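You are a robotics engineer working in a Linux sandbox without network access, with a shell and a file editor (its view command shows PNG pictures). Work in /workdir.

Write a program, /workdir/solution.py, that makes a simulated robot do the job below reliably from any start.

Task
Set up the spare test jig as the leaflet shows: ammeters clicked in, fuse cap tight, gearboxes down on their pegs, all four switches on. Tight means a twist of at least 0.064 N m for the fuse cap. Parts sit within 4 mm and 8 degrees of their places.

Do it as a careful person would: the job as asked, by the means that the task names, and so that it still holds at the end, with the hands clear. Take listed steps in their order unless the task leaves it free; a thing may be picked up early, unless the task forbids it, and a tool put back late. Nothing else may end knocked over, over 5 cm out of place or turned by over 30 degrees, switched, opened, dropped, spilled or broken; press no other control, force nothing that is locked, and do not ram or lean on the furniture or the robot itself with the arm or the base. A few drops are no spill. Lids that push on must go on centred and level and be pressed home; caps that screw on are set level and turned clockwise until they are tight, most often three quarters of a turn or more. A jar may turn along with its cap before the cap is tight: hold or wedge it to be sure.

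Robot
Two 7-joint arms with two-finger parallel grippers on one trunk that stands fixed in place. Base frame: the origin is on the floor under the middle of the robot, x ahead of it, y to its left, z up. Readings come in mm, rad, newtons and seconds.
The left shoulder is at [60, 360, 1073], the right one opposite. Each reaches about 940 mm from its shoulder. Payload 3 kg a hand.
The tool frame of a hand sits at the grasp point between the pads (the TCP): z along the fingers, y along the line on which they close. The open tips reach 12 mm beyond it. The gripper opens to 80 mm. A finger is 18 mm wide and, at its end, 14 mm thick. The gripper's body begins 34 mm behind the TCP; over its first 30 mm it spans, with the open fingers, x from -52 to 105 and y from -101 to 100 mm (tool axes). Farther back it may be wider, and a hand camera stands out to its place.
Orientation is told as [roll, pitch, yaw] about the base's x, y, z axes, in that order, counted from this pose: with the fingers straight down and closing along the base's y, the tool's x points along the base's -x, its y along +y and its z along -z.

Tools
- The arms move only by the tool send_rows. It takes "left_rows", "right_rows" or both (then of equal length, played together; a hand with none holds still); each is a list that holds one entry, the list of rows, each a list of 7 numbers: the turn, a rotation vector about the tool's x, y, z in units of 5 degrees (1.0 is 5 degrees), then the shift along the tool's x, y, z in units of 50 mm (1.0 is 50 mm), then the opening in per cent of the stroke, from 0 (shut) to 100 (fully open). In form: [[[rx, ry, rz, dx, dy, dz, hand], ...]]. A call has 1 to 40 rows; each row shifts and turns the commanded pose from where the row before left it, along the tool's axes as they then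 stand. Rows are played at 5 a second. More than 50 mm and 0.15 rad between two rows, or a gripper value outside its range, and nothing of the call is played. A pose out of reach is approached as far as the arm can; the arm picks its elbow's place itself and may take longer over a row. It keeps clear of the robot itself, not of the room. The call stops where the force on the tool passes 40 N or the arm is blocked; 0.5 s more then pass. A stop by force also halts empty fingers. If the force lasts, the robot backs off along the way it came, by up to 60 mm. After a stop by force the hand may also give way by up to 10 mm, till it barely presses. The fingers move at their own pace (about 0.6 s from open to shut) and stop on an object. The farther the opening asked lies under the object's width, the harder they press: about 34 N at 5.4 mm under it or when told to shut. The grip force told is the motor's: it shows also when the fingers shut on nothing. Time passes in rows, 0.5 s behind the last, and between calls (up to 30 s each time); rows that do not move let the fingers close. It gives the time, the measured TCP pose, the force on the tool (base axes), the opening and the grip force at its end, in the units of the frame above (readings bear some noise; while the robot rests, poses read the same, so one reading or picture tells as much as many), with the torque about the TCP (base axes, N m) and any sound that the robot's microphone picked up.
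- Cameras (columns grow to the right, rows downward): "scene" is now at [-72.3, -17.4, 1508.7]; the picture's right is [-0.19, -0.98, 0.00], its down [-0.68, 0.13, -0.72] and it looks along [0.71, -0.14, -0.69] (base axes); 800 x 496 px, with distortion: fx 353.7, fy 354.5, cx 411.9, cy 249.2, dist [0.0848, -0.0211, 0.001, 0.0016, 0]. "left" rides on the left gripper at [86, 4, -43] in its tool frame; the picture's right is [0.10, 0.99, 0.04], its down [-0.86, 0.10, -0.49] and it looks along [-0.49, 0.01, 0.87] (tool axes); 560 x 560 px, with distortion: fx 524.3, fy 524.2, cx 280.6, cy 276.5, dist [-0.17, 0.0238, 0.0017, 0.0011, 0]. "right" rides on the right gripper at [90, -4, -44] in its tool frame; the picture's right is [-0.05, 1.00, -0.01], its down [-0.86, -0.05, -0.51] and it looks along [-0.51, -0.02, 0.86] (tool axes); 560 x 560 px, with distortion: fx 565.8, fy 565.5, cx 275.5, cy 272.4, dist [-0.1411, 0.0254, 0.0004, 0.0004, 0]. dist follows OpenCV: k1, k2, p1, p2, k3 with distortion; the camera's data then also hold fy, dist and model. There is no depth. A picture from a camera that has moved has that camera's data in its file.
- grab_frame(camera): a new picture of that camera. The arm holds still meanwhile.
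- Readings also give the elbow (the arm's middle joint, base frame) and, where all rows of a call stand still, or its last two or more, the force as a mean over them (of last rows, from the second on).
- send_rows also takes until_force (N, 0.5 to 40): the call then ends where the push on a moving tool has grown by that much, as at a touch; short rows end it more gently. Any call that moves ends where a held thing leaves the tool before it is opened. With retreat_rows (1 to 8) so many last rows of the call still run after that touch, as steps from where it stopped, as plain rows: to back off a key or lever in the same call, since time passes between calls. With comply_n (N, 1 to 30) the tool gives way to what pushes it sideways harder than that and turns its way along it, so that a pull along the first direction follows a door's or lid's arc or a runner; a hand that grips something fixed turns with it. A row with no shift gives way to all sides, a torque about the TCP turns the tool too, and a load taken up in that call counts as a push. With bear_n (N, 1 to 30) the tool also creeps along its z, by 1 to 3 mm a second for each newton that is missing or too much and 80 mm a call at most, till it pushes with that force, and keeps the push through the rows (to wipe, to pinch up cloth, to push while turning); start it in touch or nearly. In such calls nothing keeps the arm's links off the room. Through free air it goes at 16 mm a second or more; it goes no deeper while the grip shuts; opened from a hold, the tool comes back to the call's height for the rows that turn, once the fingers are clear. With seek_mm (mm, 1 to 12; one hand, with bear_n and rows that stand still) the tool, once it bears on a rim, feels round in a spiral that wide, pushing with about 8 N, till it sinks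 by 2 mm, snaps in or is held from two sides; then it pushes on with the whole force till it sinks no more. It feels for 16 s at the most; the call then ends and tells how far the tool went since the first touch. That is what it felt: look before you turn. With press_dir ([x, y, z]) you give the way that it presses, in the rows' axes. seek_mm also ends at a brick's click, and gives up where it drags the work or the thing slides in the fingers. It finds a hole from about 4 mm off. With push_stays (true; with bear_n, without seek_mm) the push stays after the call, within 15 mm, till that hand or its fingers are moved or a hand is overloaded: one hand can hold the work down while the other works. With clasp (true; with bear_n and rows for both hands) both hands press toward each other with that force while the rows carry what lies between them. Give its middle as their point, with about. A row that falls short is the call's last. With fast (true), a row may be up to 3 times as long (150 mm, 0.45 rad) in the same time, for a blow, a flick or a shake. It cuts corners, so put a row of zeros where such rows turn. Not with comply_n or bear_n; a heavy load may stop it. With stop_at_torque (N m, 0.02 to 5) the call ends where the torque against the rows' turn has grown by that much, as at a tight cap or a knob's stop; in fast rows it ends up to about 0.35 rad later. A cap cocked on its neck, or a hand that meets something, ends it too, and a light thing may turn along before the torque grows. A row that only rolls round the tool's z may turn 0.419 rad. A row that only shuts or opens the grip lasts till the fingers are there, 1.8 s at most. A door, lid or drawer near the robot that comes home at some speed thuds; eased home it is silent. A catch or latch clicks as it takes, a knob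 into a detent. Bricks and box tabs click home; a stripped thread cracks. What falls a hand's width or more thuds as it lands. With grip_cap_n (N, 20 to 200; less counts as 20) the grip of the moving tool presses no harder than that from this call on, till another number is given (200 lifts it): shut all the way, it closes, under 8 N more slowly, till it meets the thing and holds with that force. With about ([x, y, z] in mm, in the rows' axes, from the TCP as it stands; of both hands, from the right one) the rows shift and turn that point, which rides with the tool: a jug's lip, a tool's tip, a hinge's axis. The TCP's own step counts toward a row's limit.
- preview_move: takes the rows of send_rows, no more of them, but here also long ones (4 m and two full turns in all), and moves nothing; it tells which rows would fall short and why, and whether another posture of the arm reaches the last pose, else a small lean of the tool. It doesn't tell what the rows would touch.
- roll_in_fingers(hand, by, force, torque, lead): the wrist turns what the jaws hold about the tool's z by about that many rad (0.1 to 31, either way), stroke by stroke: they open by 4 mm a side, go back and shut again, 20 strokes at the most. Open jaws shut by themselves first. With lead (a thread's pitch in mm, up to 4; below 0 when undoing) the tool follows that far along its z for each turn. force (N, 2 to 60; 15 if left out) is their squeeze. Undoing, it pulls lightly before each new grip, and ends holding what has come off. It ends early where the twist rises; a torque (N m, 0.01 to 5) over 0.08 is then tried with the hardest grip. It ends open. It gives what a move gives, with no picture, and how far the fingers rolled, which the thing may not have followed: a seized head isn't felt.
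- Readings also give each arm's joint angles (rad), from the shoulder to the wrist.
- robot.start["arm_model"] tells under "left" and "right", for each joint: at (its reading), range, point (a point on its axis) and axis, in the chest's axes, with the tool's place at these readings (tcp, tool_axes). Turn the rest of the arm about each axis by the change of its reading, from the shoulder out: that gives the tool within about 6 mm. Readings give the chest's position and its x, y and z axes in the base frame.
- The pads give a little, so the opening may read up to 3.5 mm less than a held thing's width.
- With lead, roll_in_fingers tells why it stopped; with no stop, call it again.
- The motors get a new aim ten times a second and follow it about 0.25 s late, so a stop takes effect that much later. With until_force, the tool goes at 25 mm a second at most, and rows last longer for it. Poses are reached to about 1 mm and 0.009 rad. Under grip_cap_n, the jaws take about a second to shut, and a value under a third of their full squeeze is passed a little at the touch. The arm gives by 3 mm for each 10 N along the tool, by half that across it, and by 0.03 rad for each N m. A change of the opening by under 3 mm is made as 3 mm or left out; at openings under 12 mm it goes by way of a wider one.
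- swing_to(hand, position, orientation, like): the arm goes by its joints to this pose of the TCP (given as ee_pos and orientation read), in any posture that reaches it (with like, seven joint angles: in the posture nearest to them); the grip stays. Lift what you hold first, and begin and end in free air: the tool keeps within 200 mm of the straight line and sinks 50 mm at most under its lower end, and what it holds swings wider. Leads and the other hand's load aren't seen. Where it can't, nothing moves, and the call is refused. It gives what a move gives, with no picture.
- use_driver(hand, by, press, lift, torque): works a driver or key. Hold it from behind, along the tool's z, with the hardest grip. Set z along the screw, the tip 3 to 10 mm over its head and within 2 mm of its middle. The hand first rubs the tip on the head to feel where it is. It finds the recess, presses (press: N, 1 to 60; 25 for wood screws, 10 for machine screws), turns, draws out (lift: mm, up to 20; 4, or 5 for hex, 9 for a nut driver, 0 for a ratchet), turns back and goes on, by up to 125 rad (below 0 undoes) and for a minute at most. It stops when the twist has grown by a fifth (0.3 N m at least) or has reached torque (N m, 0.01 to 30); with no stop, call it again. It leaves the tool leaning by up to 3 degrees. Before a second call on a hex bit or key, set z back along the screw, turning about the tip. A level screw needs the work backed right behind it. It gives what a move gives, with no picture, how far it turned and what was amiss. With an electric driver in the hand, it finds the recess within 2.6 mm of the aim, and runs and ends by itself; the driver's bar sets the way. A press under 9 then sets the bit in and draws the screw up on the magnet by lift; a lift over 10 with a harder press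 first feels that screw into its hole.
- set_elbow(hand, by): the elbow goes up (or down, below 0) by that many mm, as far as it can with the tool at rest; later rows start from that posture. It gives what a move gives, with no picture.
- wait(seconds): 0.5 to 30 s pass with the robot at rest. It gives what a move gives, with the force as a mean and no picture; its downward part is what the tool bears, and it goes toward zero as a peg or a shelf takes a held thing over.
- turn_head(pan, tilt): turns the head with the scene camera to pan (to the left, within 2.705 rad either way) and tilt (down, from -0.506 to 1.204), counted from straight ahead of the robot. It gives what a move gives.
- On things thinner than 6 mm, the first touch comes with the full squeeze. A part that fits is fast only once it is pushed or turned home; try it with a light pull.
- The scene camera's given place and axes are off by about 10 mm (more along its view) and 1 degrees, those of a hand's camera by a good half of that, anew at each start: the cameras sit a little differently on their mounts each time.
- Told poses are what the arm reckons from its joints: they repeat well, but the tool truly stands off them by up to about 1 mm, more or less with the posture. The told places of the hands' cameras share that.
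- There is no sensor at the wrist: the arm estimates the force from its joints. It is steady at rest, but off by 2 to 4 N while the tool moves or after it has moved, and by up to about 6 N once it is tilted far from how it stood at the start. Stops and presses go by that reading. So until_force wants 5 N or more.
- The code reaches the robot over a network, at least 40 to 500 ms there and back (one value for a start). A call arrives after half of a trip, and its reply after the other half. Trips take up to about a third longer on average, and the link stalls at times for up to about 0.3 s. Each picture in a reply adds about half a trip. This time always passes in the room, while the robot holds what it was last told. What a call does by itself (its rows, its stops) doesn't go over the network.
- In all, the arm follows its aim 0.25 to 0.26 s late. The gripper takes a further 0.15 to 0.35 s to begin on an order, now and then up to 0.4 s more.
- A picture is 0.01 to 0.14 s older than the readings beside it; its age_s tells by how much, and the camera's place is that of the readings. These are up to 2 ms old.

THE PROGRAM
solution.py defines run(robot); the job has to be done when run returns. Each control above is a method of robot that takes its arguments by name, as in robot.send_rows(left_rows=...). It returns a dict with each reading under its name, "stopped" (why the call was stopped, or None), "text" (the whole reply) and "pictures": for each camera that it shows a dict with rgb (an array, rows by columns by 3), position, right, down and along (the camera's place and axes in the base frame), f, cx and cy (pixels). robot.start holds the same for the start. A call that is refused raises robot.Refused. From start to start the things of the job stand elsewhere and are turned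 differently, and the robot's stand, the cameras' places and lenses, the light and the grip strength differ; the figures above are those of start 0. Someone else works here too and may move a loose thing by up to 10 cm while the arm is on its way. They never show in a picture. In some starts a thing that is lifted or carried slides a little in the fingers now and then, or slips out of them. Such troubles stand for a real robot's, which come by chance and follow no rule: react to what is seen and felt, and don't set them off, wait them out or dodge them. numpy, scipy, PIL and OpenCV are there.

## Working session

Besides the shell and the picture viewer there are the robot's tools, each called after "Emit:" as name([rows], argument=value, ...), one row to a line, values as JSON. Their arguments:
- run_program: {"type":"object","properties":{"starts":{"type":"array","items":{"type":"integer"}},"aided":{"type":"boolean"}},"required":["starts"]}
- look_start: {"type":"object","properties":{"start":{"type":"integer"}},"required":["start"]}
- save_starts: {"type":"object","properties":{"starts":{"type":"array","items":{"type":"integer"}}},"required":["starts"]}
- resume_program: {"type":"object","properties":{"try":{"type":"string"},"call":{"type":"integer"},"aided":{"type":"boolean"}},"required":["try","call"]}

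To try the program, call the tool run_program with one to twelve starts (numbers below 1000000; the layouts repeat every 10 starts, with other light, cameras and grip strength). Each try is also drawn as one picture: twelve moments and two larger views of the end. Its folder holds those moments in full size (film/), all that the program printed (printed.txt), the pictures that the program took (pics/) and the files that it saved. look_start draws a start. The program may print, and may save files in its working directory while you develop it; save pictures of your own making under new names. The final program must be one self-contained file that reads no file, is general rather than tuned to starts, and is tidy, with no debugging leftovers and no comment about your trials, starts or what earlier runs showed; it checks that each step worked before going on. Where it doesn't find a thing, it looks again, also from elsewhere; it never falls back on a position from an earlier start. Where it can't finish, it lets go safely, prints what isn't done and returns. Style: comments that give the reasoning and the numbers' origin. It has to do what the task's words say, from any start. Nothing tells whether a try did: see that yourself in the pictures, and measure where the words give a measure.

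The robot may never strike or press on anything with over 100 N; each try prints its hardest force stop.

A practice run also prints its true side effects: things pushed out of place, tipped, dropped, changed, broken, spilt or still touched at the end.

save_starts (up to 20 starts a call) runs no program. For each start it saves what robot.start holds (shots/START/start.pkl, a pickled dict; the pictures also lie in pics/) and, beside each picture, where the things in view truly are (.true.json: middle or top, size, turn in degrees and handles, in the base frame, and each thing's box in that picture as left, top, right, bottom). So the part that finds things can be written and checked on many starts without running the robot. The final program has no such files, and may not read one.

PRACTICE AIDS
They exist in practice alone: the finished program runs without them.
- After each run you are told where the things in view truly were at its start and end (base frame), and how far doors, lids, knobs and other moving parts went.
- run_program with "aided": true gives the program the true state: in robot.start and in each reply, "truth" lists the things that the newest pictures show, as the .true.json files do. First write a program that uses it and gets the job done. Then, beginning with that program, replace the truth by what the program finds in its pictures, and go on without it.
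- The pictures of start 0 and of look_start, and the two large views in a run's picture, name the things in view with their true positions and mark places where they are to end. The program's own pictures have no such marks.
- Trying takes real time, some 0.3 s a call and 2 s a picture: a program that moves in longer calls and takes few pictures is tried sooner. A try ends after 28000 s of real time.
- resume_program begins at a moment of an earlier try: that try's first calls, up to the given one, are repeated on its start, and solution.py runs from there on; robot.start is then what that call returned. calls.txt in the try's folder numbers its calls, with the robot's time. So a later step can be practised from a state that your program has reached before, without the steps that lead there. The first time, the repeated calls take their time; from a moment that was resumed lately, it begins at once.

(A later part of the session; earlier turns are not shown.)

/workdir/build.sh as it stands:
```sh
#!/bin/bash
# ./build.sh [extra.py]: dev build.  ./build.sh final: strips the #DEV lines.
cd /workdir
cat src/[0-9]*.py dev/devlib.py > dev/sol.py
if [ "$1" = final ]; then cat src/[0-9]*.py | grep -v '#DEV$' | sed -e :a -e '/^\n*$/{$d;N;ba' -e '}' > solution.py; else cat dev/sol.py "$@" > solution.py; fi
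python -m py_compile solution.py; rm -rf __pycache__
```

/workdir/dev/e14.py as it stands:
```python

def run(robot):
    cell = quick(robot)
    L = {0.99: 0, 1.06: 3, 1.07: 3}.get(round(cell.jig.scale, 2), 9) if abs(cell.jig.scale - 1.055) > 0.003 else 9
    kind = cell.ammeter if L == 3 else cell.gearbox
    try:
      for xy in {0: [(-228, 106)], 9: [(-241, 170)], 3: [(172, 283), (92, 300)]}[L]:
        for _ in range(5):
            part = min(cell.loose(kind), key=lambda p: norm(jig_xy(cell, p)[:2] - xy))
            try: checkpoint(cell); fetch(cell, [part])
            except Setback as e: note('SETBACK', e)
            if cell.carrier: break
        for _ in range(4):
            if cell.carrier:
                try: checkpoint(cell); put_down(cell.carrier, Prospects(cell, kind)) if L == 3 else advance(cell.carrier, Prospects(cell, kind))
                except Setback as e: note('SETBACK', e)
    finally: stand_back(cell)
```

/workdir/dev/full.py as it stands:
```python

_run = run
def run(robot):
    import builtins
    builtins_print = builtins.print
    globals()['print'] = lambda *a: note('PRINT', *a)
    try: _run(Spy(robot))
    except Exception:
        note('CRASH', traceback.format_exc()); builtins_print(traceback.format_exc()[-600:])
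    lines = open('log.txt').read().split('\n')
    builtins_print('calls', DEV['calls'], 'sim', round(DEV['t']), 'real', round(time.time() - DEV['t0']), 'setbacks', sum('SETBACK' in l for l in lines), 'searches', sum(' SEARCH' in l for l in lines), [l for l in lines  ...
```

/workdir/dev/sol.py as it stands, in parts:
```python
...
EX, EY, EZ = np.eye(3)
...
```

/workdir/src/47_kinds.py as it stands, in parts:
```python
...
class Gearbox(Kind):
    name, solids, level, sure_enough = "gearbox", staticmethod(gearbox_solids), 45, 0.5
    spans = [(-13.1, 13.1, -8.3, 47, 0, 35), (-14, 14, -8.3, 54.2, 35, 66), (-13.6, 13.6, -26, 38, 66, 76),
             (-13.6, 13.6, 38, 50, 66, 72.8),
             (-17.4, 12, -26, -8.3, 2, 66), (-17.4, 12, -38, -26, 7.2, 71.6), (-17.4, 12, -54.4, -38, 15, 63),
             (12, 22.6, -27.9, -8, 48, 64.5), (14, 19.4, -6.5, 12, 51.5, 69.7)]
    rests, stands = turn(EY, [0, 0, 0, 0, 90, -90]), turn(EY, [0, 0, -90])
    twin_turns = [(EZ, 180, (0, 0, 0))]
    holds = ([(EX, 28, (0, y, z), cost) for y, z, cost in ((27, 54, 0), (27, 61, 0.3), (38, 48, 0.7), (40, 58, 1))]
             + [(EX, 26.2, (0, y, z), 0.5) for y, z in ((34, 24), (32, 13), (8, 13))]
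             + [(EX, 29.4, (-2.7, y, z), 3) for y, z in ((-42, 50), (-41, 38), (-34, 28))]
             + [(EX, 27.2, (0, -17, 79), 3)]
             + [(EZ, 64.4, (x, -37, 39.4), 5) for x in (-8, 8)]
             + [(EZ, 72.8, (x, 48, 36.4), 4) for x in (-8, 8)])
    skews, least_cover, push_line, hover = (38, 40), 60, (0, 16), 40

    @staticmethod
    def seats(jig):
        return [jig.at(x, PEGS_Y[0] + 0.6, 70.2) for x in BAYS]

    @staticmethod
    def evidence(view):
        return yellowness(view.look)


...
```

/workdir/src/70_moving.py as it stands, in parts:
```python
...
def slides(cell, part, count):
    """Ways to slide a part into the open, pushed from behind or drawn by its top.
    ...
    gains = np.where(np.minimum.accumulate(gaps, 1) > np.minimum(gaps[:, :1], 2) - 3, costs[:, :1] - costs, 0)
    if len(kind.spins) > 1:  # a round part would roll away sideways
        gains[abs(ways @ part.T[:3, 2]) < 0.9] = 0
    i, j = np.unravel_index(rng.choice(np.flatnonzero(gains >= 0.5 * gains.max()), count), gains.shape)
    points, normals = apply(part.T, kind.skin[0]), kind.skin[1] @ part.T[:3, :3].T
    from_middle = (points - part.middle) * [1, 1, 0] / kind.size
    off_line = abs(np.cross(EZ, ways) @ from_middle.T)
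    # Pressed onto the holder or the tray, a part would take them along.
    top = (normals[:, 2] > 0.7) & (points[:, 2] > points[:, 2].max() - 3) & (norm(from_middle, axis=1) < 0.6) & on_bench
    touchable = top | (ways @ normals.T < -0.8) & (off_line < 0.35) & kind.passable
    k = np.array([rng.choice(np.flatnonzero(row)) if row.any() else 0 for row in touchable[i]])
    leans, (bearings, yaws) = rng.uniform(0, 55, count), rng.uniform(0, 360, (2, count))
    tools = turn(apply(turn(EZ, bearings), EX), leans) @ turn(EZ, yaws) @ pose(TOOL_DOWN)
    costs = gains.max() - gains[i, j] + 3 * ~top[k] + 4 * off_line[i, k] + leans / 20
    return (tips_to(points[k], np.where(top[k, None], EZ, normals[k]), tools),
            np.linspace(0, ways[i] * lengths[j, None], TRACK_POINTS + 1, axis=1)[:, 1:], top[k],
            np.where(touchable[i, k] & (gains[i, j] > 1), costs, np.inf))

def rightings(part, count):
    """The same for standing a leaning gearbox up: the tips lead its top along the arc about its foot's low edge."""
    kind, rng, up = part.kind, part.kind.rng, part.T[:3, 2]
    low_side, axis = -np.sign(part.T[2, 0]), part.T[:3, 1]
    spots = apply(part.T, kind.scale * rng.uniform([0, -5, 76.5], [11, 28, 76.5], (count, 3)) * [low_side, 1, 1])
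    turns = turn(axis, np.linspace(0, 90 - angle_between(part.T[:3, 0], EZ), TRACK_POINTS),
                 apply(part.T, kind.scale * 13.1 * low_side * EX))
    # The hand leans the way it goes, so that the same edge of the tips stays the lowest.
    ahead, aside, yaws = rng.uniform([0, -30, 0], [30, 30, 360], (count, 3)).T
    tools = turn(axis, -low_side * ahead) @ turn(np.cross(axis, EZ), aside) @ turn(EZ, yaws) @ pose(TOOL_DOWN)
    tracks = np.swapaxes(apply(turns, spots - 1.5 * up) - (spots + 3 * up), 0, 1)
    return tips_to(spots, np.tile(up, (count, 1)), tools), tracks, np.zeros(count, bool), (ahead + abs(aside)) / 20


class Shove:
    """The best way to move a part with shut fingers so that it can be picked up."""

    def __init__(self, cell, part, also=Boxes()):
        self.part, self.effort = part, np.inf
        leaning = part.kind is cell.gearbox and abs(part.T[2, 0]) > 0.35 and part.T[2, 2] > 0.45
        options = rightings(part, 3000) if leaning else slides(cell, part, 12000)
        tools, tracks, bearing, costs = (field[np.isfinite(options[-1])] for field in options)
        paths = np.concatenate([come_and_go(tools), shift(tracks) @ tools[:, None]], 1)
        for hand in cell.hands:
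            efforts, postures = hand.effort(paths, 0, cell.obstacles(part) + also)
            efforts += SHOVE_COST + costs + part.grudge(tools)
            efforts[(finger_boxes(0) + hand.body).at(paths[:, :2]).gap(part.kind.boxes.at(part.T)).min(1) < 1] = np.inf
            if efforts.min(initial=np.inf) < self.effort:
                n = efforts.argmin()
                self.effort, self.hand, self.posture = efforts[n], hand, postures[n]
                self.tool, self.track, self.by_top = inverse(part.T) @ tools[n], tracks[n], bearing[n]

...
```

```bash
cd /workdir && cat src/80_seating.py src/85_finishing.py src/40_models.py
```

```text
# ---------------------------------------------------------------------------
# Seating the parts.
# ---------------------------------------------------------------------------

SEAT_TOLERANCE = 3.5  # the task allows 4 mm; the pictures measure to about half a millimetre


def lower_into(hand, seat):
    """Line the load up over its seat by both hands' cameras and lower it. Gives whether it is seen to be in."""
    part, kind, obstacles = hand.load, hand.load.kind, hand.cell.obstacles()
    hover = kind.hover * kind.scale

    def over(height):
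        return shift(height * EZ) @ seat @ inverse(hand.load_pose)

    def posture():
        cost, postures = hand.effort(come_and_go(over(0))[None], hand.width + 10, obstacles)
        if not np.isfinite(cost[0]):
            raise Setback(f"the {kind.name} has slid too far in the fingers")
        return postures[0]

    hand.travel(over(hover + 25), posture())
    measure_load(hand)
    posture()
    if hand.glide(over(hover + 15), over(hover), step=5, step_angle=0.05, until_force=8):
        return False
    hand.settle_at(over(hover))
    for _ in range(3):
        hand.glide(shift(-(hand.tool - over(-6))[2, 3] * EZ) @ hand.tool, step=3, until_force=7)
        note("  lowered", (inverse(seat) @ hand.tool @ hand.load_pose)[:3, 3], hand.force)  #DEV
        if (hand.tool - over(0))[2, 3] < 3 or apart(hand.tool, over(0))[0] > hover:
            break
        hand.hold_still(2, bear_n=8, seek_mm=3, press_dir=hand.downward)
    # The tool's own depth would also be right if the part had slid up between the fingers.
    if not see_load(hand, [hand.other.snap()]) or kind.difference(part.T, seat) > SEAT_TOLERANCE:
        with suppress(Setback):
            measure_load(hand)
    hand.check_load()
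    note("  in", (inverse(seat) @ part.T)[:3, 3], kind.difference(part.T, seat))  #DEV
    return hand.load is part and kind.difference(part.T, seat) < SEAT_TOLERANCE


def click_in(hand):
    """Press the ammeter home, harder each time, till it is heard to snap. Push fits take up to about 25 N."""
    for force in (18, 26, 32):
        if not hand.cell.clicked:
            hand.glide(shift(-25 * EZ) @ hand.tool, step=1.5, until_force=force)
            note("  pressed", force, hand.tool[2, 3], hand.force)  #DEV


def check_seat(cell, part, views):
    """A part that neither these views nor closer ones show in its seat counts as loose again."""
    kind = part.kind

    def shown_by(views):
        T, sure = settle(kind, part.T, views, cell.hiders(part)) if views else (part.T, 0)
        note("  SEATED", kind.name, part.seat, len(views), sure, (inverse(part.T) @ T)[:3, 3], kind.difference(T, part.T))  #DEV
        show("seat", views, [(kind.shape, T)])  #DEV
        return sure > kind.sure_enough - 0.1 and kind.difference(T, part.T) < SEAT_TOLERANCE

    if not shown_by(views):
        hand = cell.nearer_hand(part.middle)
        hand.other.park()
        if not shown_by(cell.look_round(hand, part, 200 + 1.8 * kind.size, (-35, 0, 35), 50)):
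            part.seat = None


def seat_load(hand, number, spin):
    cell, part, kind = hand.cell, hand.load, hand.load.kind
    seat = kind.seats(cell.jig)[number] @ kind.spins[spin]
    note("SEAT", kind.name, number, hand.name, (seat @ inverse(hand.load_pose))[:3, 2])  #DEV
    cell.heard = ""
    seated = lower_into(hand, seat)
    if kind is cell.ammeter:
        if seated:
            click_in(hand)
        seated = cell.clicked
    if not seated:
        height = (seat @ inverse(hand.load_pose) - hand.tool)[2, 3] + kind.hover * kind.scale + 25
        hand.glide(shift(height * EZ) @ hand.tool, step=6)
        raise Setback(f"the {kind.name} didn't go into its seat")
    hand.let_go()
    part.T, part.handlings = seat, 0
    if kind is not cell.ammeter or cell.clicked:
        part.seat = number
        check_seat(cell, part, [hand.snap(), hand.other.snap()])


def advance(hand, prospects):
    """Take the load one step on: into a seat, to the other hand, or down on the bench for a new grip."""
    part = hand.load
    part.handlings += 1
    seating = prospects.seating(hand, hand.grasp)[..., 0] + hand.load_cost
    passing = prospects.passing(hand, hand.grasp)[0]
    note("options", seating.min(1), passing.min())  #DEV
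    if part.handlings <= 7:
        for k in np.argsort(passing + part.kind.rng.uniform(0, 0.5, len(passing)))[:8]:
            take = prospects.takes[hand.other][k]
            meeting = passing[k] < min(seating.min(), PUT_DOWN_COST) and meeting_pose(hand, take)
            if meeting:
                return hand_over(hand, take, meeting)
        if seating.min() < PUT_DOWN_COST + 3 * part.tries:
            hand.load_cost += 4  # a hold that fails here is soon given up
            seat, spin = np.unravel_index(seating.argmin(), seating.shape)
            return seat_load(hand, hand.cell.open_seats(part.kind)[seat], spin)
    return put_down(hand, prospects)


def walled_in(cell, kind):
    """The loose parts that could hardly be got at any more once all of this kind are seated."""
    walls = cell.seat_boxes(kind)
    close = [part for other in cell.kinds for part in cell.loose(other)
             if not cell.holds(part) and part.tries < 6 and walls.distances(part.middle).min() < 150]
    later = [best_way(cell, part, also=walls).effort for part in close]
    return [part for part, effort in zip(close, later) if effort > 12 and effort > best_way(cell, part).effort + 5]


def install(cell, kind):
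    """Seat all parts of one kind. Each round does one step and starts from what is seen and held then."""
    setbacks, last_survey = 0, cell.surveys + 4
    for _ in range(30 + 15 * len(cell.open_seats(kind))):
        if not cell.open_seats(kind) or cell.surveys > last_survey:
            break
        checkpoint(cell)  #DEV
        try:
            hand, urgent = cell.carrier, walled_in(cell, kind)
            if hand and hand.load.kind is kind and not urgent:
                advance(hand, Prospects(cell, kind))
            elif hand:
                put_down(hand, Prospects(cell, hand.load.kind))
            elif cell.loose(kind) and setbacks < 4:
                fetch(cell, urgent or cell.loose(kind))
            else:
                cell.search()
            setbacks = 0
        except Setback as setback:
            print(f"Trying again: {setback}.")
            note("SETBACK", setback)  #DEV
            setbacks += 1
    if cell.open_seats(kind):
        raise Setback(f"no way was found to seat every {kind.name}")


# ---------------------------------------------------------------------------
# Screwing the cap tight, and the switches.
# ---------------------------------------------------------------------------

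def easiest(cell, paths, opening, obstacles, extra_costs=0):
    """The hand and the path (of n x steps x 4 x 4) that take the least effort: hand, number and posture."""
    efforts = {hand: hand.effort(paths, opening, obstacles) for hand in cell.hands}
    hand = min(cell.hands, key=lambda hand: (efforts[hand][0] + extra_costs).min())
    k = (efforts[hand][0] + extra_costs).argmin()
    if not np.isfinite(efforts[hand][0][k]):
        raise Setback("no hand has room there")
    note("  easiest", hand.name, efforts[hand][0][k], paths[k, 0, :3, 2])  #DEV
    return hand, k, efforts[hand][1][k]


def tighten(cell, cap):
    """Turn the cap clockwise, stroke by stroke. Gives whether it came to stand firm.

    The last bay's post leaves the palm only a part of a turn, and a little more if the hand leans.
    The wrist's torque reading scatters by about 0.07 N m, as much as the twist asked for. So the
    strokes stop at 0.22 N m, and only three short ones in a row count as tight. Under the light
    grip the pads slip at about 0.4 N m, which spares the thread.
    """
    hub, knob = cell.jig.at(*NECK, NECK_TOP + 11), 20.7 * cell.jig.scale
    starts, leans, strokes = grid(np.arange(0, 360, 5), np.arange(-30, 31, 5), (30, 45, 60, 75))
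    tools = hub @ turn(EZ, starts) @ turn(EY, leans) @ pose(TOOL_DOWN) @ shift(-5 * EZ)
    arcs = turn(EZ, -strokes[:, None] * np.linspace(0, 1, 6), hub[:3, 3]) @ tools[:, None]
    hand, k, posture = easiest(cell, np.concatenate([come_and_go(tools), arcs[:, 1:]], 1), knob + 11,
                               cell.obstacles(cap), abs(leans) / 8 + 600 / strokes)
    hand.grip(knob + 11)
    hand.travel(tools[k] @ shift(-STAND_OFF * EZ), posture)
    hand.reach_in(tools[k])
    firm = total = 0
    while firm < 3 and total < 7 * 360:
        hand.grip(0, grip_cap_n=24)
        gripped, before = abs(hand.width - knob) < 4, hand.tool
        stopped = gripped and hand.glide(*arcs[k, 1:], start=arcs[k, 0], stop_at_torque=0.22)
        turned = apart(hand.tool, before)[1]
        firm = firm + 1 if stopped and turned < 25 else 0
        total += max(turned, 15)
        note("  stroke", hand.width, turned, bool(stopped), hand.force)  #DEV
        hand.grip(knob + 11, grip_cap_n=200)
        if not gripped:
            break
        hand.glide(*arcs[k, min(int(5 * turned / strokes[k]), 4)::-1], start=None if stopped else arcs[k, -1])
    hand.glide(tools[k] @ shift(-STAND_OFF * EZ), step=12)
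    note("TIGHT", firm, total)  #DEV
    return firm >= 3


def fit_cap(cell):
    """The cap counts as fitted once it has been felt to come tight and is then seen upright in its neck."""
    for _ in range(4):
        install(cell, cell.cap)
        cap, tight = next(part for part in cell.parts if part.kind is cell.cap), False
        with suppress(Setback):
            tight = tighten(cell, cap)
        check_seat(cell, cap, [])
        if tight and cap.seat is not None:
            return
    raise Setback("the fuse cap didn't come tight")


def push_lever(cell, pivot):
    """Push a switch's lever to the back with the shut tips' leading edge. Gives whether it went over."""
    spot = pivot @ shift(16 * cell.jig.scale * EZ)  # on the upright lever, 6 mm under its tip
    yaws, leans, rolls = grid(np.arange(-30, 31, 10), np.arange(15, 66, 5), (0, 180))
    tools = spot @ turn(EZ, yaws) @ turn(EX, leans) @ shift([0, -9, 11.5]) @ turn(EZ, rolls + 90) @ pose(TOOL_DOWN)
    back = spot[:3, 1]
    paths = np.concatenate([come_and_go(shift(-18 * back) @ tools), (shift(6 * back) @ tools)[:, None]], 1)
    hand, k, posture = easiest(cell, paths, 0, cell.obstacles().without(spot[:3, 3]), abs(yaws) / 6 + abs(leans - 35) / 15)
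    hand.grip(0)
    hand.travel(paths[k, 1], posture)
    hand.reach_in(paths[k, 0])
    # The edge meets the lever 8 mm before the spot when it is off, and at the spot when it is on.
    # A switch takes up to about 25 N, and the arm gives by up to 0.3 mm for each of them.
    for force in (12, 20, 28, 34):
        hand.glide(shift((4 + 0.3 * force) * back) @ tools[k], step=2, until_force=force)
        over = (hand.tool - tools[k])[:3, 3] @ back > -2
        note("SWITCH", force, (hand.tool - tools[k])[:3, 3] @ back)  #DEV
        if over:
            break
    hand.glide(paths[k, 0], paths[k, 1], step=12)
    return over


def lever_leans_back(cell, pivot):
    """How much better (-1 to 1) a side view fits the lever on than off; 0 if there is no such view."""
    spot = apply(pivot, 10 * EZ)
    hand = cell.nearer_hand(spot)
    hand.other.park()
    view = hand.look_at(spot, 190, cell.jig.bearing - 60 * hand.arm.side, 30)
    if not view:
        return 0
    lever, hiders = Shape(lever_solids(), cell.jig.scale, 1.0), cell.hiders().without(spot)
    on, off = (agreement([Edges(lever, pivot @ turn(EX, lean), view, 1.5, hiders)], 1.0)[0] for lean in (-16, 16))
    note("  lever", on, off)  #DEV
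    show("lever", [view], [(lever, pivot @ turn(EX, -16))])  #DEV
    return on - off


def switch_on(cell):
    """Each switch counts as on once the finger has felt it go over and a picture doesn't gainsay that."""
    for number, x in enumerate(BAYS, 1):
        pivot = cell.jig.at(*SWITCH_PIVOT + x * EX)
        for _ in range(3):
            with suppress(Setback):
                if push_lever(cell, pivot) and lever_leans_back(cell, pivot) > -0.25:
                    break
        else:
            raise Setback(f"switch {number} didn't stay on")

# ---------------------------------------------------------------------------
# The things of the job. Their measures were taken from calibrated pictures. All are in
# hundredths of the distance between two bays (about 1 mm); that scale is measured anew.
# Jig axes: x along the bays to the right, y from the switches to the back, z up from the bench.
# Each part's axes are those it has when it is in its place.
# ---------------------------------------------------------------------------

BAYS = (-150, -50, 50, 150)
DECK, PLATE_TOP, SOCKET_TOP, NECK_TOP = 44.9, 52.8, 62.4, 69.2
SOCKET_Y, PIN_X, PEGS_Y = 204.4, 9.5, (101.9, 134.9)
NECK = (231.8, 11.0)
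SWITCH_PIVOT = np.array([-12.0, -0.4, 53])  # from the middle of its bay; the lever leans 16 degrees either way
HOLDER_GROOVES = (-84.5, 15.5)


def jig_solids():
    solids = [("beige", block(-200.3, 200.3, -29.1, 232, 0, DECK - 0.2, 2)),
              ("white", block(-195.1, 195.1, -20.5, 230.3, DECK - 0.2, DECK)),
              ("slate", block(200, 261.9, -20.9, 43.4, 0, DECK, 2)),
              ("black", round_bar(2, NECK, (DECK, 9.45), (NECK_TOP, 9.45)))]
    for x in BAYS:
        solids += [("slate", block(x - 34.6, x + 34.1, 27.4, 150.7, DECK, PLATE_TOP, 1)),
                   ("slate", block(x + 4.2, x + 29.8, 29.3, 42.4, PLATE_TOP, 128.1, 1.5)),
                   ("black", block(x - 29.8, x + 29.8, 192.6, 216.3, DECK, SOCKET_TOP))]
        solids += [("white", round_bar(2, (x, y), (PLATE_TOP, 6.1), (101.3, 6.1), (105.4, 3.5))) for y in PEGS_Y]
        solids += [("brass", round_bar(2, (x + dx, SOCKET_Y), (SOCKET_TOP, 4.2), (SOCKET_TOP + 0.2, 4.2)))
                   for dx in (-PIN_X, PIN_X)]
    return solids


def jig_spans():
    """The case, its lugs, the fuse block and neck; per bay plate, post, wires, socket, switch, pegs."""
    spans = [(-200.3, 200.3, -29, 232, 0, DECK), (-220, 220, 90, 114, 0, 5), (200, 262, -21, 43.4, 0, DECK),
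             (NECK[0] - 9, NECK[0] + 9, NECK[1] - 9, NECK[1] + 9, DECK, NECK_TOP)]
    for x in BAYS:
        spans += [(x - 34.6, x + 34.1, 27, 151, DECK, PLATE_TOP), (x + 4, x + 30, 29, 42.5, PLATE_TOP, 128),
                  (x + 14, x + 21, 42, 82, 117, 119), (x - 30, x + 30, 192.6, 216.3, DECK, SOCKET_TOP),
                  (x - 18, x - 6, -9, 9, DECK, 76)]
        spans += [(x - 6, x + 6, y - 6, y + 6, PLATE_TOP, 105) for y in PEGS_Y]
    return spans


def lever_solids():
    """A switch's lever, upright on its pivot."""
    return [("steel", round_bar(2, (0, 0), (4, 1.9), (20, 2.9), (22.3, 1.5), sides=8))]


def ammeter_solids():
    """Case, bezel, dial and pins; the origin lies between the pins' roots."""
    return [("black", block(-29.7, 29.7, -2.5, 13.4, 0.3, 54.5, 1.9)),
            ("bezel", block(-32, 32, -14.6, -1.5, 0, 58.2, 1.4)),
            ("white", block(-30.2, 30.2, -14.7, -14.6, 22.2, 56.3))] + [
        ("brass", round_bar(2, (x, 0), (0.3, 2), (-12.2, 2), (-13.7, 1.1), sides=8)) for x in (-PIN_X, PIN_X)]


def cap_solids():
    """Knob, threaded stem and fuse; the origin is the middle of the knob's underside."""
    return [("black", round_bar(2, (0, 0), (0, 10.35), (14.7, 10.35))),
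            ("black", round_bar(2, (0, 0), (-7.9, 5.4), (0, 5.4))),
            ("steel", round_bar(2, (0, 0), (-22.3, 2.4), (-7.9, 2.4), sides=8))]


def gearbox_solids():
    """Foot, housing, two top blocks, wheel cover, motor cover, motor, gears, crank and screw lugs."""
    housing = [(-8.4, 4.8), (-24.6, 10.7), (-45.3, 15.5), (-53.2, 32.2), (-54.4, 45.3), (-43.5, 58.2),
               (-29.5, 71.6), (-9.9, 74.3), (40.3, 62), (54.2, 57.4), (50.1, 35.7)]
    lugs = [(-50, 35.7), (-43.5, 60.1), (-21.3, 70), (-2.5, 72.1), (45.6, 63.7), (49.5, 39.6), (-35.5, 13.1),
            (-16.6, 7.7)]
    return [("yellow", block(-13.1, 13.1, -8.3, 46.6, 0, 35)), ("yellow", slab(-9.7, 9.7, *housing)),
            ("yellow", block(-13.2, 13.2, 8.3, 23, 66, 78)), ("yellow", block(-8.6, 8.6, 37.5, 44.8, 62, 70.5)),
            ("yellow", round_bar(0, (-23.5, 39.1), (0, 24.7), (-12.7, 24.7), (-15.9, 18.2))),
            ("yellow", block(8, 22.6, -27.9, -18.1, 48.1, 64.5)),
            ("steel", round_bar(1, (17.3, 58.7), (-18.1, 5.4), (-8, 5.4), sides=10)),
            ("orange", round_bar(0, (18.5, 55.6), (-13.2, 15), (-9.7, 15))),
            ("orange", round_bar(0, (36, 48.7), (9.7, 12.7), (13.1, 12.7))),
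            ("pink", round_bar(0, (3.5, 60.1), (16.4, 8.5), (19.4, 8.5), sides=10)),
            ("pink", block(9.7, 16, -6.5, 11.5, 66.1, 69.7))] + [
        ("yellow", round_bar(0, lug, (-13.1, 4.3), (13.1, 4.3), sides=8)) for lug in lugs]


def holder_spans():
    """The wooden meter holder: board, the tube for the cap, and two pairs of rails."""
    return [(-85, 85, -125, 125, 0, 6), (-43, -21, 84, 106, 6, 30)] + [
        (-81, 81, groove + side - 5, groove + side + 5, 6, 21) for groove in HOLDER_GROOVES for side in (-9, 9)]
```

```bash
cd /workdir && python - <<'EOF'
import re
p='src/70_moving.py'; s=open(p).read()
a=s.index('def rightings'); b=s.index('class Shove')
s=s[:a]+s[b:]
s=s.replace('''        leaning = part.kind is cell.gearbox and abs(part.T[2, 0]) > 0.35 and part.T[2, 2] > 0.45
        options = rightings(part, 3000) if leaning else slides(cell, part, 12000)
''','''        options = slides(cell, part, 12000)
''')
s=s.replace("top = (normals[:, 2] > 0.7) &","top = (normals[:, 2] > 0.93) &")
open(p,'w').write(s)
p='src/47_kinds.py'; s=open(p).read()
s=s.replace('''(-13.6, 13.6, -26, 38, 66, 76),
             (-13.6, 13.6, 38, 50, 66, 72.8),
             (-17.4, 12, -26, -8.3, 2, 66), (-17.4, 12, -38, -26, 7.2, 71.6), (-17.4, 12, -54.4, -38, 15, 63),
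             (12, 22.6, -27.9, -8, 48, 64.5), (14, 19.4, -6.5, 12, 51.5, 69.7)]''','''(-13.6, 13.6, -26, 34, 66, 76),
             (-13.6, 13.6, 34, 50, 66, 73.2), (-17.4, 12, -26, -8.3, 2, 66), (-17.4, 12, -38, -26, 7.2, 71.6),
             (-17.4, 12, -54.4, -38, 15, 63), (12, 22.6, -28.7, -6.5, 50.5, 66.5), (14, 21.8, -6.5, 11.8, 51.5, 69.7)]''')
s=s.replace('''             + [(EZ, 72.8, (x, 48, 36.4), 4) for x in (-8, 8)])''','''             + [(EZ, 73.2, (x, 47, 36.6), 4) for x in (-8, 8)]
             + [(EZ, 16, (28, -18.5, 58.5), 5), (EY, 40.5, (28.5, -8.4, 58.5), 6)])''')
open(p,'w').write(s)
EOF
./build.sh dev/e14.py; cat dev/t_lean2.py; cat dev/t_plan.py | head -30; cat dev/par.sh; cat dev/t_seq.py
```

```text
from t_plan import *
for L,xy,kn in ((0,(-228,106),0),(9,(-241,170),0),(3,(92,300),1)):
    cell=scene(L); kind=cell.kinds[kn]; part=min(cell.loose(kind),key=lambda p:norm(jig_xy(cell,p)[:2]-xy)); cell.parts=[part]
    old=kind.changed; rec={}
    def ch(n,c):
        g,f=old(n,c); rec['g'],rec['f']=g,f; return g,f
    kind.changed=ch; om=kind.makeshifts
    def mk(T,t): rec['t']=t; r=om(T,t); rec['r']=r; return r
    kind.makeshifts=mk
    w=Pick(cell,part,makeshift=True); print(L,descr(w),len(rec['r']))
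    g,f=rec['g'],rec['f']; t=rec['t'](part.T@g.entries,g.openings); o=np.argsort(g.costs+4*f+3*(f>0)+t); o=first_of_each(o,(g.widths[o]*10).round()+np.sign(g.poses[o,1,0]))
    ob=cell.obstacles(part)
    for k in o[:8]:
        T=part.T@g.entries[k]; P=come_and_go(T)
        print('  w%.0f o%.0f cost %.1f flaw %.1f tight %.1f'%(g.widths[k],g.openings[k],g.costs[k],f[k],t[k]),(g.poses[k,:3,3]/kind.scale).round(),'skew %.0f'%apart(g.poses[k],g.entries[k])[1],'fing',finger_boxes(g.openings[k]).at(P).gap(ob).round(),'body',USUAL_BODY.at(P).gap(ob).round(),'slack',[h.arm.slack(T).round() for h in cell.hands],'strain',[h.arm.strain(P).round() for h in cell.hands])
from data import *
import sys,warnings; warnings.simplefilter('ignore')
class R: pass
def scene(L):
    r=R(); r.start=raw(L)['start']; cell=Cell(r); cell.jig,views=calibrated(L); cell.leaflet,cell.holder,cell.tray=pickle.load(open(f'flat{L}.pkl','rb')); cell.surveys=1
    for h,i in zip(cell.hands,(1,12)): h.camera=views[i].camera
    cell.kinds=cell.gearbox,cell.ammeter,cell.cap=[K(cell.jig.scale) for K in (Gearbox,Ammeter,Cap)]
    cell.parts=[Part(cell.kinds[k],T) for k,T,_ in pickle.load(open(f'parts{L}.pkl','rb'))]
    return cell
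def descr(w):
    if not np.isfinite(w.effort): return 'NONE'
    if isinstance(w,Shove): return 'shove %s %.1f %s top=%s lean %d'%(w.hand.name,w.effort,(w.track[-1]@w.hand.cell.jig.T[:3,:3]).round(),w.by_top,angle_between((w.part.T@w.tool)[:3,2],-EZ))
    g=w.grasp; return 'pick %s %.1f (%.1f) lean %d w%d o%d skew %d'%(w.hand.name,w.effort,g.costs,angle_between((w.part.T@g.entries)[:3,2],-EZ),g.widths,g.openings,apart(g.poses,g.entries)[1])
if __name__=='__main__':
  for L in map(int,sys.argv[1:]):
    cell=scene(L); print('L',L)
    for kind in (cell.ammeter,cell.cap,cell.gearbox):
        while cell.loose(kind):
            t=time.time(); w=min([Pick(cell,p) for p in cell.loose(kind)],key=lambda w:w.effort)
            if w.effort>9:
                w=min([best_way(cell,p) for p in cell.loose(kind)],key=lambda w:w.effort); print('  ',kind.name,jig_xy(cell,w.part),descr(w),round(time.time()-t,1))
            cell.parts.remove(w.part)
#!/bin/bash
cd /workdir/dev; export OMP_NUM_THREADS=1 OPENBLAS_NUM_THREADS=1
python $1 0 1 2 3 4 > /tmp/a.txt 2>&1 & python $1 5 6 7 8 9 > /tmp/b.txt 2>&1; wait; cat /tmp/a.txt /tmp/b.txt
from t_plan import *
for L in map(int,sys.argv[1:]):
    cell=scene(L); print('L',L,'scale',round(cell.jig.scale,3))
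    for kind in (cell.ammeter,cell.cap,cell.gearbox):
        while cell.loose(kind):
            t=time.time(); w=min([Pick(cell,p) for p in cell.loose(kind)],key=lambda w:w.effort)
            if w.effort>9 or kind is cell.cap:
                w=min([best_way(cell,p,Prospects(cell,kind) if kind is cell.cap else None) for p in cell.loose(kind)],key=lambda w:w.effort)
                print('  ',kind.name,jig_xy(cell,w.part),'up',w.part.T[2,:3].round(2),descr(w),round(getattr(w,'cost',0),1),round(time.time()-t,1))
            i=cell.open_seats(kind)[0]; w.part.T=kind.seats(cell.jig)[i]; w.part.seat=i
            if kind is not cell.cap: w.part.T=shift([0,0,-500])@w.part.T
```

```bash
cd /workdir/dev && OMP_NUM_THREADS=1 python t_lean2.py 2>&1 | head -20
```

```text
0 pick left 15.0 (11.6) lean 35 w72 o80 skew 10 41
  w72 o80 cost 11.6 flaw 0.0 tight 2.9 [11. 45. 37.] skew 10 fing [ 4. 40. 31.] body [14. 40. 40.] slack [np.float64(80.0), np.float64(-82.0)] strain [array([3., 2., 2.]), array([inf, inf, inf])]
  w72 o80 cost 11.7 flaw 0.0 tight 3.2 [ 6. 47. 37.] skew 10 fing [ 4. 40. 24.] body [16. 40. 40.] slack [np.float64(108.0), np.float64(-44.0)] strain [array([3., 2., 2.]), array([inf, inf, inf])]
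  w16 o32 cost 13.3 flaw 0.0 tight 5.1 [ 28. -18.  58.] skew 2 fing [30. 40. 40.] body [14. 40. 40.] slack [np.float64(28.0), np.float64(-142.0)] strain [array([5., 4., 4.]), array([inf, inf, inf])]
  w16 o25 cost 14.4 flaw 0.0 tight 6.3 [ 28. -24.  58.] skew 6 fing [29. 40. 40.] body [12. 40. 40.] slack [np.float64(24.0), np.float64(-146.0)] strain [array([6., 5., 5.]), array([inf, inf, inf])]
  w40 o47 cost 16.2 flaw 0.0 tight 5.7 [27. -8. 60.] skew 8 fing [29. 40. 40.] body [19. 40. 40.] slack [np.float64(21.0), np.float64(-150.0)] strain [array([6., 5., 5.]), array([inf, inf, inf])]
  w40 o46 cost 15.6 flaw 0.0 tight 7.2 [28. -8. 61.] skew 3 fing [29. 40. 40.] body [40. 40. 40.] slack [np.float64(14.0), np.float64(-141.0)] strain [array([7., 6., 6.]), array([inf, inf, inf])]
  w64 o80 cost 16.3 flaw 0.5 tight 34.4 [ 11. -33.  39.] skew 12 fing [-4. 38. 31.] body [ 9. 40. 40.] slack [np.float64(5.0), np.float64(-132.0)] strain [array([11.,  7.,  7.]), array([inf, inf, inf])]
  w64 o76 cost 47.6 flaw 4.0 tight 8.0 [ 22. -37.  39.] skew 14 fing [ 5. 40. 40.] body [15. 40. 40.] slack [np.float64(10.0), np.float64(-137.0)] strain [array([8., 5., 6.]), array([inf, inf, inf])]
9 pick left 20.2 (14.7) lean 54 w16 o33 skew 1 27
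  w17 o33 cost 14.7 flaw 0.0 tight 4.8 [ 28. -23.  58.] skew 1 fing [34. 40. 40.] body [ 9. 39. 40.] slack [np.float64(51.0), np.float64(-241.0)] strain [array([4., 3., 3.]), array([inf, inf, inf])]
  w17 o36 cost 13.1 flaw 0.0 tight 6.9 [ 26. -15.  58.] skew 9 fing [36. 40. 40.] body [30. 40. 40.] slack [np.float64(16.0), np.float64(-260.0)] strain [array([7., 6., 6.]), array([inf, inf, inf])]
  w43 o56 cost 15.9 flaw 0.0 tight 8.2 [28. -8. 60.] skew 1 fing [33. 40. 40.] body [26. 40. 40.] slack [np.float64(9.0), np.float64(-274.0)] strain [array([8., 9., 6.]), array([inf, inf, inf])]
  w43 o54 cost 19.0 flaw 1.6 tight 6.0 [29. -8. 63.] skew 4 fing [32. 40. 40.] body [40. 40. 40.] slack [np.float64(15.0), np.float64(-226.0)] strain [array([6., 6., 5.]), array([inf, inf, inf])]
  w68 o80 cost 20.3 flaw 2.2 tight 13.1 [ 11. -36.  39.] skew 15 fing [ 1. 40. 40.] body [ 9. 40. 40.] slack [np.float64(9.0), np.float64(-247.0)] strain [array([9., 6., 7.]), array([inf, inf, inf])]
  w77 o80 cost 16.3 flaw 5.7 tight 15.4 [ 7. 43. 37.] skew 18 fing [-1. 40. 25.] body [ 9. 40. 40.] slack [np.float64(99.0), np.float64(-182.0)] strain [array([4., 3., 3.]), array([inf, inf, inf])]
  w77 o80 cost 16.9 flaw 8.2 tight 6.8 [ 6. 45. 37.] skew 23 fing [ 1. 40. 24.] body [13. 40. 40.] slack [np.float64(39.0), np.float64(-218.0)] strain [array([4., 4., 3.]), array([inf, inf, inf])]
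  w31 o55 cost 19.1 flaw 2.2 tight 34.8 [ -3. -37.  60.] skew 38 fing [-6. 27. 28.] body [12. 19. 23.] slack [np.float64(7.0), np.float64(-133.0)] strain [array([8., 5., 6.]), array([inf, inf, inf])]
3 pick right 32.4 (11.6) lean 30 w68 o80 skew 12 133
  w68 o80 cost 11.6 flaw 0.0 tight 27.2 [ 0. 13. 37.] skew 12 fing [15. 40. 40.] body [ 4. 29. 36.] slack [np.float64(-40.0), np.float64(3.0)] strain [array([inf, inf, inf]), array([13.,  4.,  7.])]
```

```bash
cd /workdir && ./build.sh dev/full.py
```

```text
(no output)
```

Emit:
run_program(starts=[110,119,118,112])

```text
start 110: the program ran to its end; ended at 919 s after 339 calls; force stops 0; side effects: rj fuse is still touched; picture: runs/031_start110/film.png
truly, at the start (base frame, mm): yellow gearbox middle [750.0, 218.0, 781.0], turned -119.0 degrees; yellow gearbox middle [774.0, 51.0, 775.0], turned 77.0 degrees; yellow gearbox middle [897.0, 95.0, 781.0], turned -100.0 degrees; yellow gearbox middle [872.0, 258.0, 775.0], turned 30.0 degrees; plug-in ammeter middle [699.0, -716.0, 750.0], turned 81.0 degrees; plug-in ammeter middle [564.0, -665.0, 750.0], turned -173.0 degrees; plug-in ammeter middle [692.0, -411.0, 753.0], turned -100.0 degrees; plug-in ammeter middle [494.0, -526.0, 750.0], turned -23.0 degrees; fuse cap middle [675.0, -472.0, 752.0], turned 13.0 degrees; spare jig fourth switch middle [585.0, -278.0, 799.0], turned to -0.0 degrees (shut 0.0, open 32.0); spare jig first switch middle [652.0, 11.0, 799.0], turned to -0.0 degrees (shut 0.0, open 32.0); spare jig third switch middle [608.0, -182.0, 799.0], turned to -0.0 degrees (shut 0.0, open 32.0); spare jig second switch middle [630.0, -85.0, 799.0], turned to -0.0 degrees (shut 0.0, open 32.0); meter holder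 middle [669.0, -545.0, 751.0], turned -102.0 degrees
truly, at the end (base frame, mm): yellow gearbox middle [750.0, 218.0, 781.0], turned -119.0 degrees; yellow gearbox middle [774.0, 51.0, 775.0], turned 77.0 degrees; yellow gearbox middle [897.0, 95.0, 781.0], turned -100.0 degrees; yellow gearbox middle [872.0, 258.0, 775.0], turned 30.0 degrees; plug-in ammeter middle [827.0, -143.0, 820.0], turned -102.0 degrees; plug-in ammeter middle [782.0, -336.0, 820.0], turned -104.0 degrees; plug-in ammeter middle [849.0, -47.0, 820.0], turned -103.0 degrees; plug-in ammeter middle [805.0, -239.0, 820.0], turned -103.0 degrees; fuse cap middle [720.0, -435.0, 811.0], turned 77.0 degrees; meter holder middle [669.0, -546.0, 751.0], turned -102.0 degrees; test jig leaflet middle [1031.0, -354.0, 870.0], turned -101.0 degrees
truly, parts that move: spare jig fourth switch turns from 0 (shut) to 32 (open) degrees: -0 at the start, -0 to -0 on the way, -0 at the end; spare jig first switch turns from 0 (shut) to 32 (open) degrees: -0 at the start, -0 to -0 on the way, -0 at the end; spare jig third switch turns from 0 (shut) to 32 (open) degrees: -0 at the start, -0 to -0 on the way, -0 at the end; spare jig second switch turns from 0 (shut) to 32 (open) degrees: -0 at the start, -0 to -0 on the way, -0 at the end
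calls 336 sim 919 real 1326 setbacks 42 searches 0 ['336 919s PRINT Giving up: no way was found to seat every fuse cap. Not done: screwing the fuse cap tight, setting the gearboxes on their pegs, checking the parts over, switching on.']

start 119: the program ran to its end; ended at 1313 s after 596 calls; force stops 0; side effects: none; picture: runs/031_start119/film.png
truly, at the start (base frame, mm): yellow gearbox middle [821.0, 204.0, 789.0], turned 80.0 degrees; yellow gearbox middle [653.0, 339.0, 788.0], turned -171.0 degrees; yellow gearbox middle [728.0, 445.0, 788.0], turned -92.0 degrees; yellow gearbox middle [861.0, 420.0, 788.0], turned 74.0 degrees; plug-in ammeter middle [665.0, -537.0, 766.0], turned 103.0 degrees; plug-in ammeter middle [898.0, -472.0, 761.0], turned -178.0 degrees; plug-in ammeter middle [544.0, -494.0, 761.0], turned 76.0 degrees; plug-in ammeter middle [909.0, -377.0, 761.0], turned -4.0 degrees; fuse cap middle [835.0, -296.0, 757.0], turned 67.0 degrees; spare jig first switch middle [638.0, 175.0, 814.0], turned to -0.0 degrees (shut 0.0, open 32.0); spare jig second switch middle [614.0, 73.0, 814.0], turned to -0.0 degrees (shut 0.0, open 32.0); meter holder middle [720.0, -448.0, 762.0], turned -99.0 degrees; spare jig third switch middle [591.0, -30.0, 814.0], turned to -0.0 degrees (shut 0.0, open 32.0)
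truly, at the end (base frame, mm): yellow gearbox middle [672.0, -172.0, 861.0], turned -103.0 degrees; yellow gearbox middle [742.0, 136.0, 861.0], turned -103.0 degrees; yellow gearbox middle [718.0, 34.0, 861.0], turned -103.0 degrees; yellow gearbox middle [695.0, -71.0, 861.0], turned -103.0 degrees; plug-in ammeter middle [848.0, 114.0, 835.0], turned -103.0 degrees; plug-in ammeter middle [777.0, -194.0, 835.0], turned -103.0 degrees; plug-in ammeter middle [824.0, 11.0, 835.0], turned -103.0 degrees; plug-in ammeter middle [800.0, -92.0, 835.0], turned -103.0 degrees; fuse cap middle [559.0, -233.0, 817.0], turned -166.0 degrees
truly, parts that move: spare jig first switch turns from 0 (shut) to 32 (open) degrees: -0 at the start, -0 to 32 on the way, 32 at the end; spare jig second switch turns from 0 (shut) to 32 (open) degrees: -0 at the start, -0 to 32 on the way, 32 at the end; spare jig third switch turns from 0 (shut) to 32 (open) degrees: -0 at the start, -0 to 32 on the way, 32 at the end; spare jig fourth switch turns from 0 (shut) to 32 (open) degrees: -0 at the start, -0 to 32 on the way, 32 at the end
calls 594 sim 1313 real 1116 setbacks 1 searches 0 []

start 118: the program ran to its end; ended at 1153 s after 662 calls; force stops 0; side effects: none; picture: runs/031_start118/film.png
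truly, at the start (base frame, mm): yellow gearbox middle [790.0, 478.0, 786.0], turned -85.0 degrees; yellow gearbox middle [700.0, 333.0, 786.0], turned 105.0 degrees; yellow gearbox middle [922.0, 461.0, 786.0], turned 18.0 degrees; yellow gearbox middle [940.0, 250.0, 786.0], turned -101.0 degrees; plug-in ammeter middle [678.0, -466.0, 759.0], turned 76.0 degrees; plug-in ammeter middle [664.0, -316.0, 777.0], turned -173.0 degrees; plug-in ammeter middle [791.0, -399.0, 765.0], turned 129.0 degrees; plug-in ammeter middle [876.0, -295.0, 763.0], turned 121.0 degrees; fuse cap middle [626.0, -444.0, 764.0], turned -115.0 degrees; spare jig second switch middle [660.0, 131.0, 813.0], turned to -0.0 degrees (shut 0.0, open 32.0); spare jig first switch middle [682.0, 237.0, 813.0], turned to -0.0 degrees (shut 0.0, open 32.0); spare jig third switch middle [638.0, 25.0, 813.0], turned to -0.0 degrees (shut 0.0, open 32.0); meter holder middle [705.0, -338.0, 760.0], turned -103.0 degrees
truly, at the end (base frame, mm): yellow gearbox middle [747.0, -14.0, 862.0], turned -102.0 degrees; yellow gearbox middle [768.0, 93.0, 862.0], turned -102.0 degrees; yellow gearbox middle [725.0, -120.0, 862.0], turned -102.0 degrees; yellow gearbox middle [789.0, 199.0, 862.0], turned -102.0 degrees; plug-in ammeter middle [877.0, 73.0, 836.0], turned -102.0 degrees; plug-in ammeter middle [833.0, -139.0, 836.0], turned -102.0 degrees; plug-in ammeter middle [899.0, 179.0, 836.0], turned -101.0 degrees; plug-in ammeter middle [855.0, -33.0, 836.0], turned -102.0 degrees; fuse cap middle [610.0, -183.0, 817.0], turned -20.0 degrees
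truly, parts that move: spare jig second switch turns from 0 (shut) to 32 (open) degrees: -0 at the start, -0 to 32 on the way, 32 at the end; spare jig first switch turns from 0 (shut) to 32 (open) degrees: -0 at the start, -0 to 32 on the way, 32 at the end; spare jig third switch turns from 0 (shut) to 32 (open) degrees: -0 at the start, -0 to 32 on the way, 32 at the end; spare jig fourth switch turns from 0 (shut) to 32 (open) degrees: -0 at the start, -0 to 32 on the way, 32 at the end
calls 652 sim 1153 real 1080 setbacks 1 searches 0 []

start 112: the program ran to its end; ended at 1669 s after 711 calls; force stops 0; side effects: none; picture: runs/031_start112/film.png
truly, at the start (base frame, mm): yellow gearbox middle [714.0, 625.0, 781.0], turned 126.0 degrees; yellow gearbox middle [773.0, 427.0, 788.0], turned 15.0 degrees; yellow gearbox middle [916.0, 399.0, 781.0], turned -5.0 degrees; yellow gearbox middle [913.0, 602.0, 781.0], turned -133.0 degrees; plug-in ammeter middle [666.0, -154.0, 779.0], turned 135.0 degrees; plug-in ammeter middle [526.0, -235.0, 755.0], turned -112.0 degrees; plug-in ammeter middle [680.0, -105.0, 758.0], turned -167.0 degrees; plug-in ammeter middle [774.0, -353.0, 758.0], turned 87.0 degrees; fuse cap middle [547.0, -77.0, 751.0], turned 89.0 degrees; spare jig first switch middle [620.0, 333.0, 807.0], turned to -0.0 degrees (shut 0.0, open 32.0); spare jig fourth switch middle [589.0, 19.0, 807.0], turned to -0.0 degrees (shut 0.0, open 32.0); spare jig second switch middle [610.0, 229.0, 807.0], turned to -0.0 degrees (shut 0.0, open 32.0); meter holder middle [697.0, -228.0, 756.0], turned -96.0 degrees; gearbox holder middle [758.0, 468.0, 747.0], turned -100.0 degrees
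truly, at the end (base frame, mm): yellow gearbox middle [730.0, 307.0, 855.0], turned -96.0 degrees; yellow gearbox middle [710.0, 98.0, 855.0], turned -95.0 degrees; yellow gearbox middle [720.0, 202.0, 855.0], turned -96.0 degrees; yellow gearbox middle [698.0, -6.0, 855.0], turned -96.0 degrees; plug-in ammeter middle [836.0, 299.0, 829.0], turned -95.0 degrees; plug-in ammeter middle [826.0, 195.0, 829.0], turned -95.0 degrees; plug-in ammeter middle [805.0, -15.0, 829.0], turned -96.0 degrees; plug-in ammeter middle [815.0, 90.0, 829.0], turned -95.0 degrees; fuse cap middle [595.0, -81.0, 811.0], turned -173.0 degrees
truly, parts that move: spare jig first switch turns from 0 (shut) to 32 (open) degrees: -0 at the start, -0 to 32 on the way, 32 at the end; spare jig fourth switch turns from 0 (shut) to 32 (open) degrees: -0 at the start, -0 to 32 on the way, 32 at the end; spare jig second switch turns from 0 (shut) to 32 (open) degrees: -0 at the start, -0 to 32 on the way, 32 at the end; spare jig third switch turns from 0 (shut) to 32 (open) degrees: -0 at the start, -0 to 32 on the way, 32 at the end
calls 710 sim 1669 real 1370 setbacks 4 searches 0 []
```

```bash
cd /workdir; cat dev/lg.sh; grep -n "PICK fuse" runs/031_start110/log.txt; awk '/PICK fuse/{f=1} f' runs/031_start110/log.txt | grep -v CHECKPOINT | cut -c1-260 | head -40; for s in 119 118 112; do echo == $s; grep -E "SETBACK|SHOVE|PUT DOWN" runs/031_start$s/log.txt | cut -c1-200; done
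```

```text
#!/bin/bash
# short log
grep -E "^[0-9]+ [0-9]+s +(PICK|SHOVE|HANDOVER|PUT|SEAT|SETBACK|SEARCH|REFUSED|TIGHT|SWITCH|FINAL)|heard|stopped.*(40 N|blocked)" /workdir/runs/$1/log.txt | cut -c1-${2:-130}
162:295 812s PICK fuse cap [304. 127. 16.] right 21.0 5.6 [[-0. 0. -1. ] [-0.17 -0.98 0. ] [ 0.68 3.88 -3.74]] 36.4 46.4
173:312 855s PICK fuse cap [284. 164. 9.] right 18.2 13.6 [[-0.95 -0.29 -0.08] [ 0.3 -0.96 -0.01] [-4.3 12.01 9.65]] 20.4 28.9
182:328 902s PICK fuse cap [259. 163. 10.] right 21.5 6.1 [[-0. 0. -1. ] [-0.17 -0.98 0. ] [ 0.68 3.88 -3.74]] 36.4 46.4
295 812s PICK fuse cap [304. 127. 16.] right 21.0 5.6 [[-0. 0. -1. ] [-0.17 -0.98 0. ] [ 0.68 3.88 -3.74]] 36.4 46.4
298 822s   last look 0.555 50.9 0.140
300 825s   reach None [ 0.31 -0.21 -0.33] 0.294 [-0.2 2. -0.1]
301 827s   shut 36.1 36.4 43.0 [ 0. 1.7 -0.2]
302 829s options [inf] inf
302 829s PUT DOWN [271.14 165.28 10.17] [0.17 0.98 0. ] 37.8 12.3
305 844s     > send_rows ['until_force'] stopped in row 15 (right hand): the force on the tool changed by as much as was asked; the commanded pose now 
312 855s   review fuse cap [272. 161. 10.] 0.382 8.3
312 855s     searched 0.713 12.1
312 855s PICK fuse cap [284. 164. 9.] right 18.2 13.6 [[-0.95 -0.29 -0.08] [ 0.3 -0.96 -0.01] [-4.3 12.01 9.65]] 20.4 28.9
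316 875s   last look 0.746 43.2 0.216
318 879s   reach None [0.1 0.57 0.57] 0.248 [0.1 3.1 0.1]
321 882s   shut 0.000 20.4 31.2 [-1.1 -0.1 12.9]
323 886s PRINT Trying again: the fingers didn't get the fuse cap properly.
323 886s SETBACK the fingers didn't get the fuse cap properly
328 902s   review fuse cap [284. 164. 10.] 0.201 6.5
328 902s     searched 0.837 25.1
328 902s PICK fuse cap [259. 163. 10.] right 21.5 6.1 [[-0. 0. -1. ] [-0.17 -0.98 0. ] [ 0.68 3.88 -3.74]] 36.4 46.4
331 911s   last look 0.935 50.9 0.146
333 915s   reach None [ 0.1 -0.99 0.23] 0.465 [1.5 2.9 1.4]
335 917s   shut 36.1 36.4 43.3 [1.7 2.7 1.5]
336 919s options [inf] inf
336 919s PRINT Trying again: no place to put the fuse cap down.
336 919s SETBACK no place to put the fuse cap down
336 919s options [inf] inf
336 919s PRINT Trying again: no place to put the fuse cap down.
336 919s SETBACK no place to put the fuse cap down
336 919s options [inf] inf
336 919s PRINT Trying again: no place to put the fuse cap down.
336 919s SETBACK no place to put the fuse cap down
336 919s options [inf] inf
336 919s PRINT Trying again: no place to put the fuse cap down.
336 919s SETBACK no place to put the fuse cap down
336 919s options [inf] inf
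336 919s PRINT Trying again: no place to put the fuse cap down.
336 919s SETBACK no place to put the fuse cap down
336 919s options [inf] inf
336 919s PRINT Trying again: no place to put the fuse cap down.
336 919s SETBACK no place to put the fuse cap down
336 919s options [inf] inf
== 119
53 110s SETBACK the ammeter isn't where it was
== 118
253 482s PUT DOWN [514.6 101.09 17.58] [-0.81 0.3 -0.5 ] 53.4 26.9
293 567s SETBACK the fuse cap didn't go into its seat
== 112
267 687s PUT DOWN [510.82 142.19 10.72] [0.98 0.17 0. ] 37.9 30.5
308 795s SETBACK it isn't clear how the fuse cap sits in the fingers
314 812s SETBACK the fuse cap has slid too far in the fingers
314 812s PUT DOWN [515.83 115.86 10.87] [-0.17 0.98 0. ] 39.8 34.8
320 832s SETBACK the fuse cap has slid in the fingers
320 832s PUT DOWN [510.59 93.13 10.76] [ 0.5 -0.87 0. ] 38.0 29.2
326 852s SETBACK the fuse cap has slid in the fingers
326 852s PUT DOWN [520.96 139.82 10.87] [-0.17 -0.98 0. ] 39.5 38.8
```

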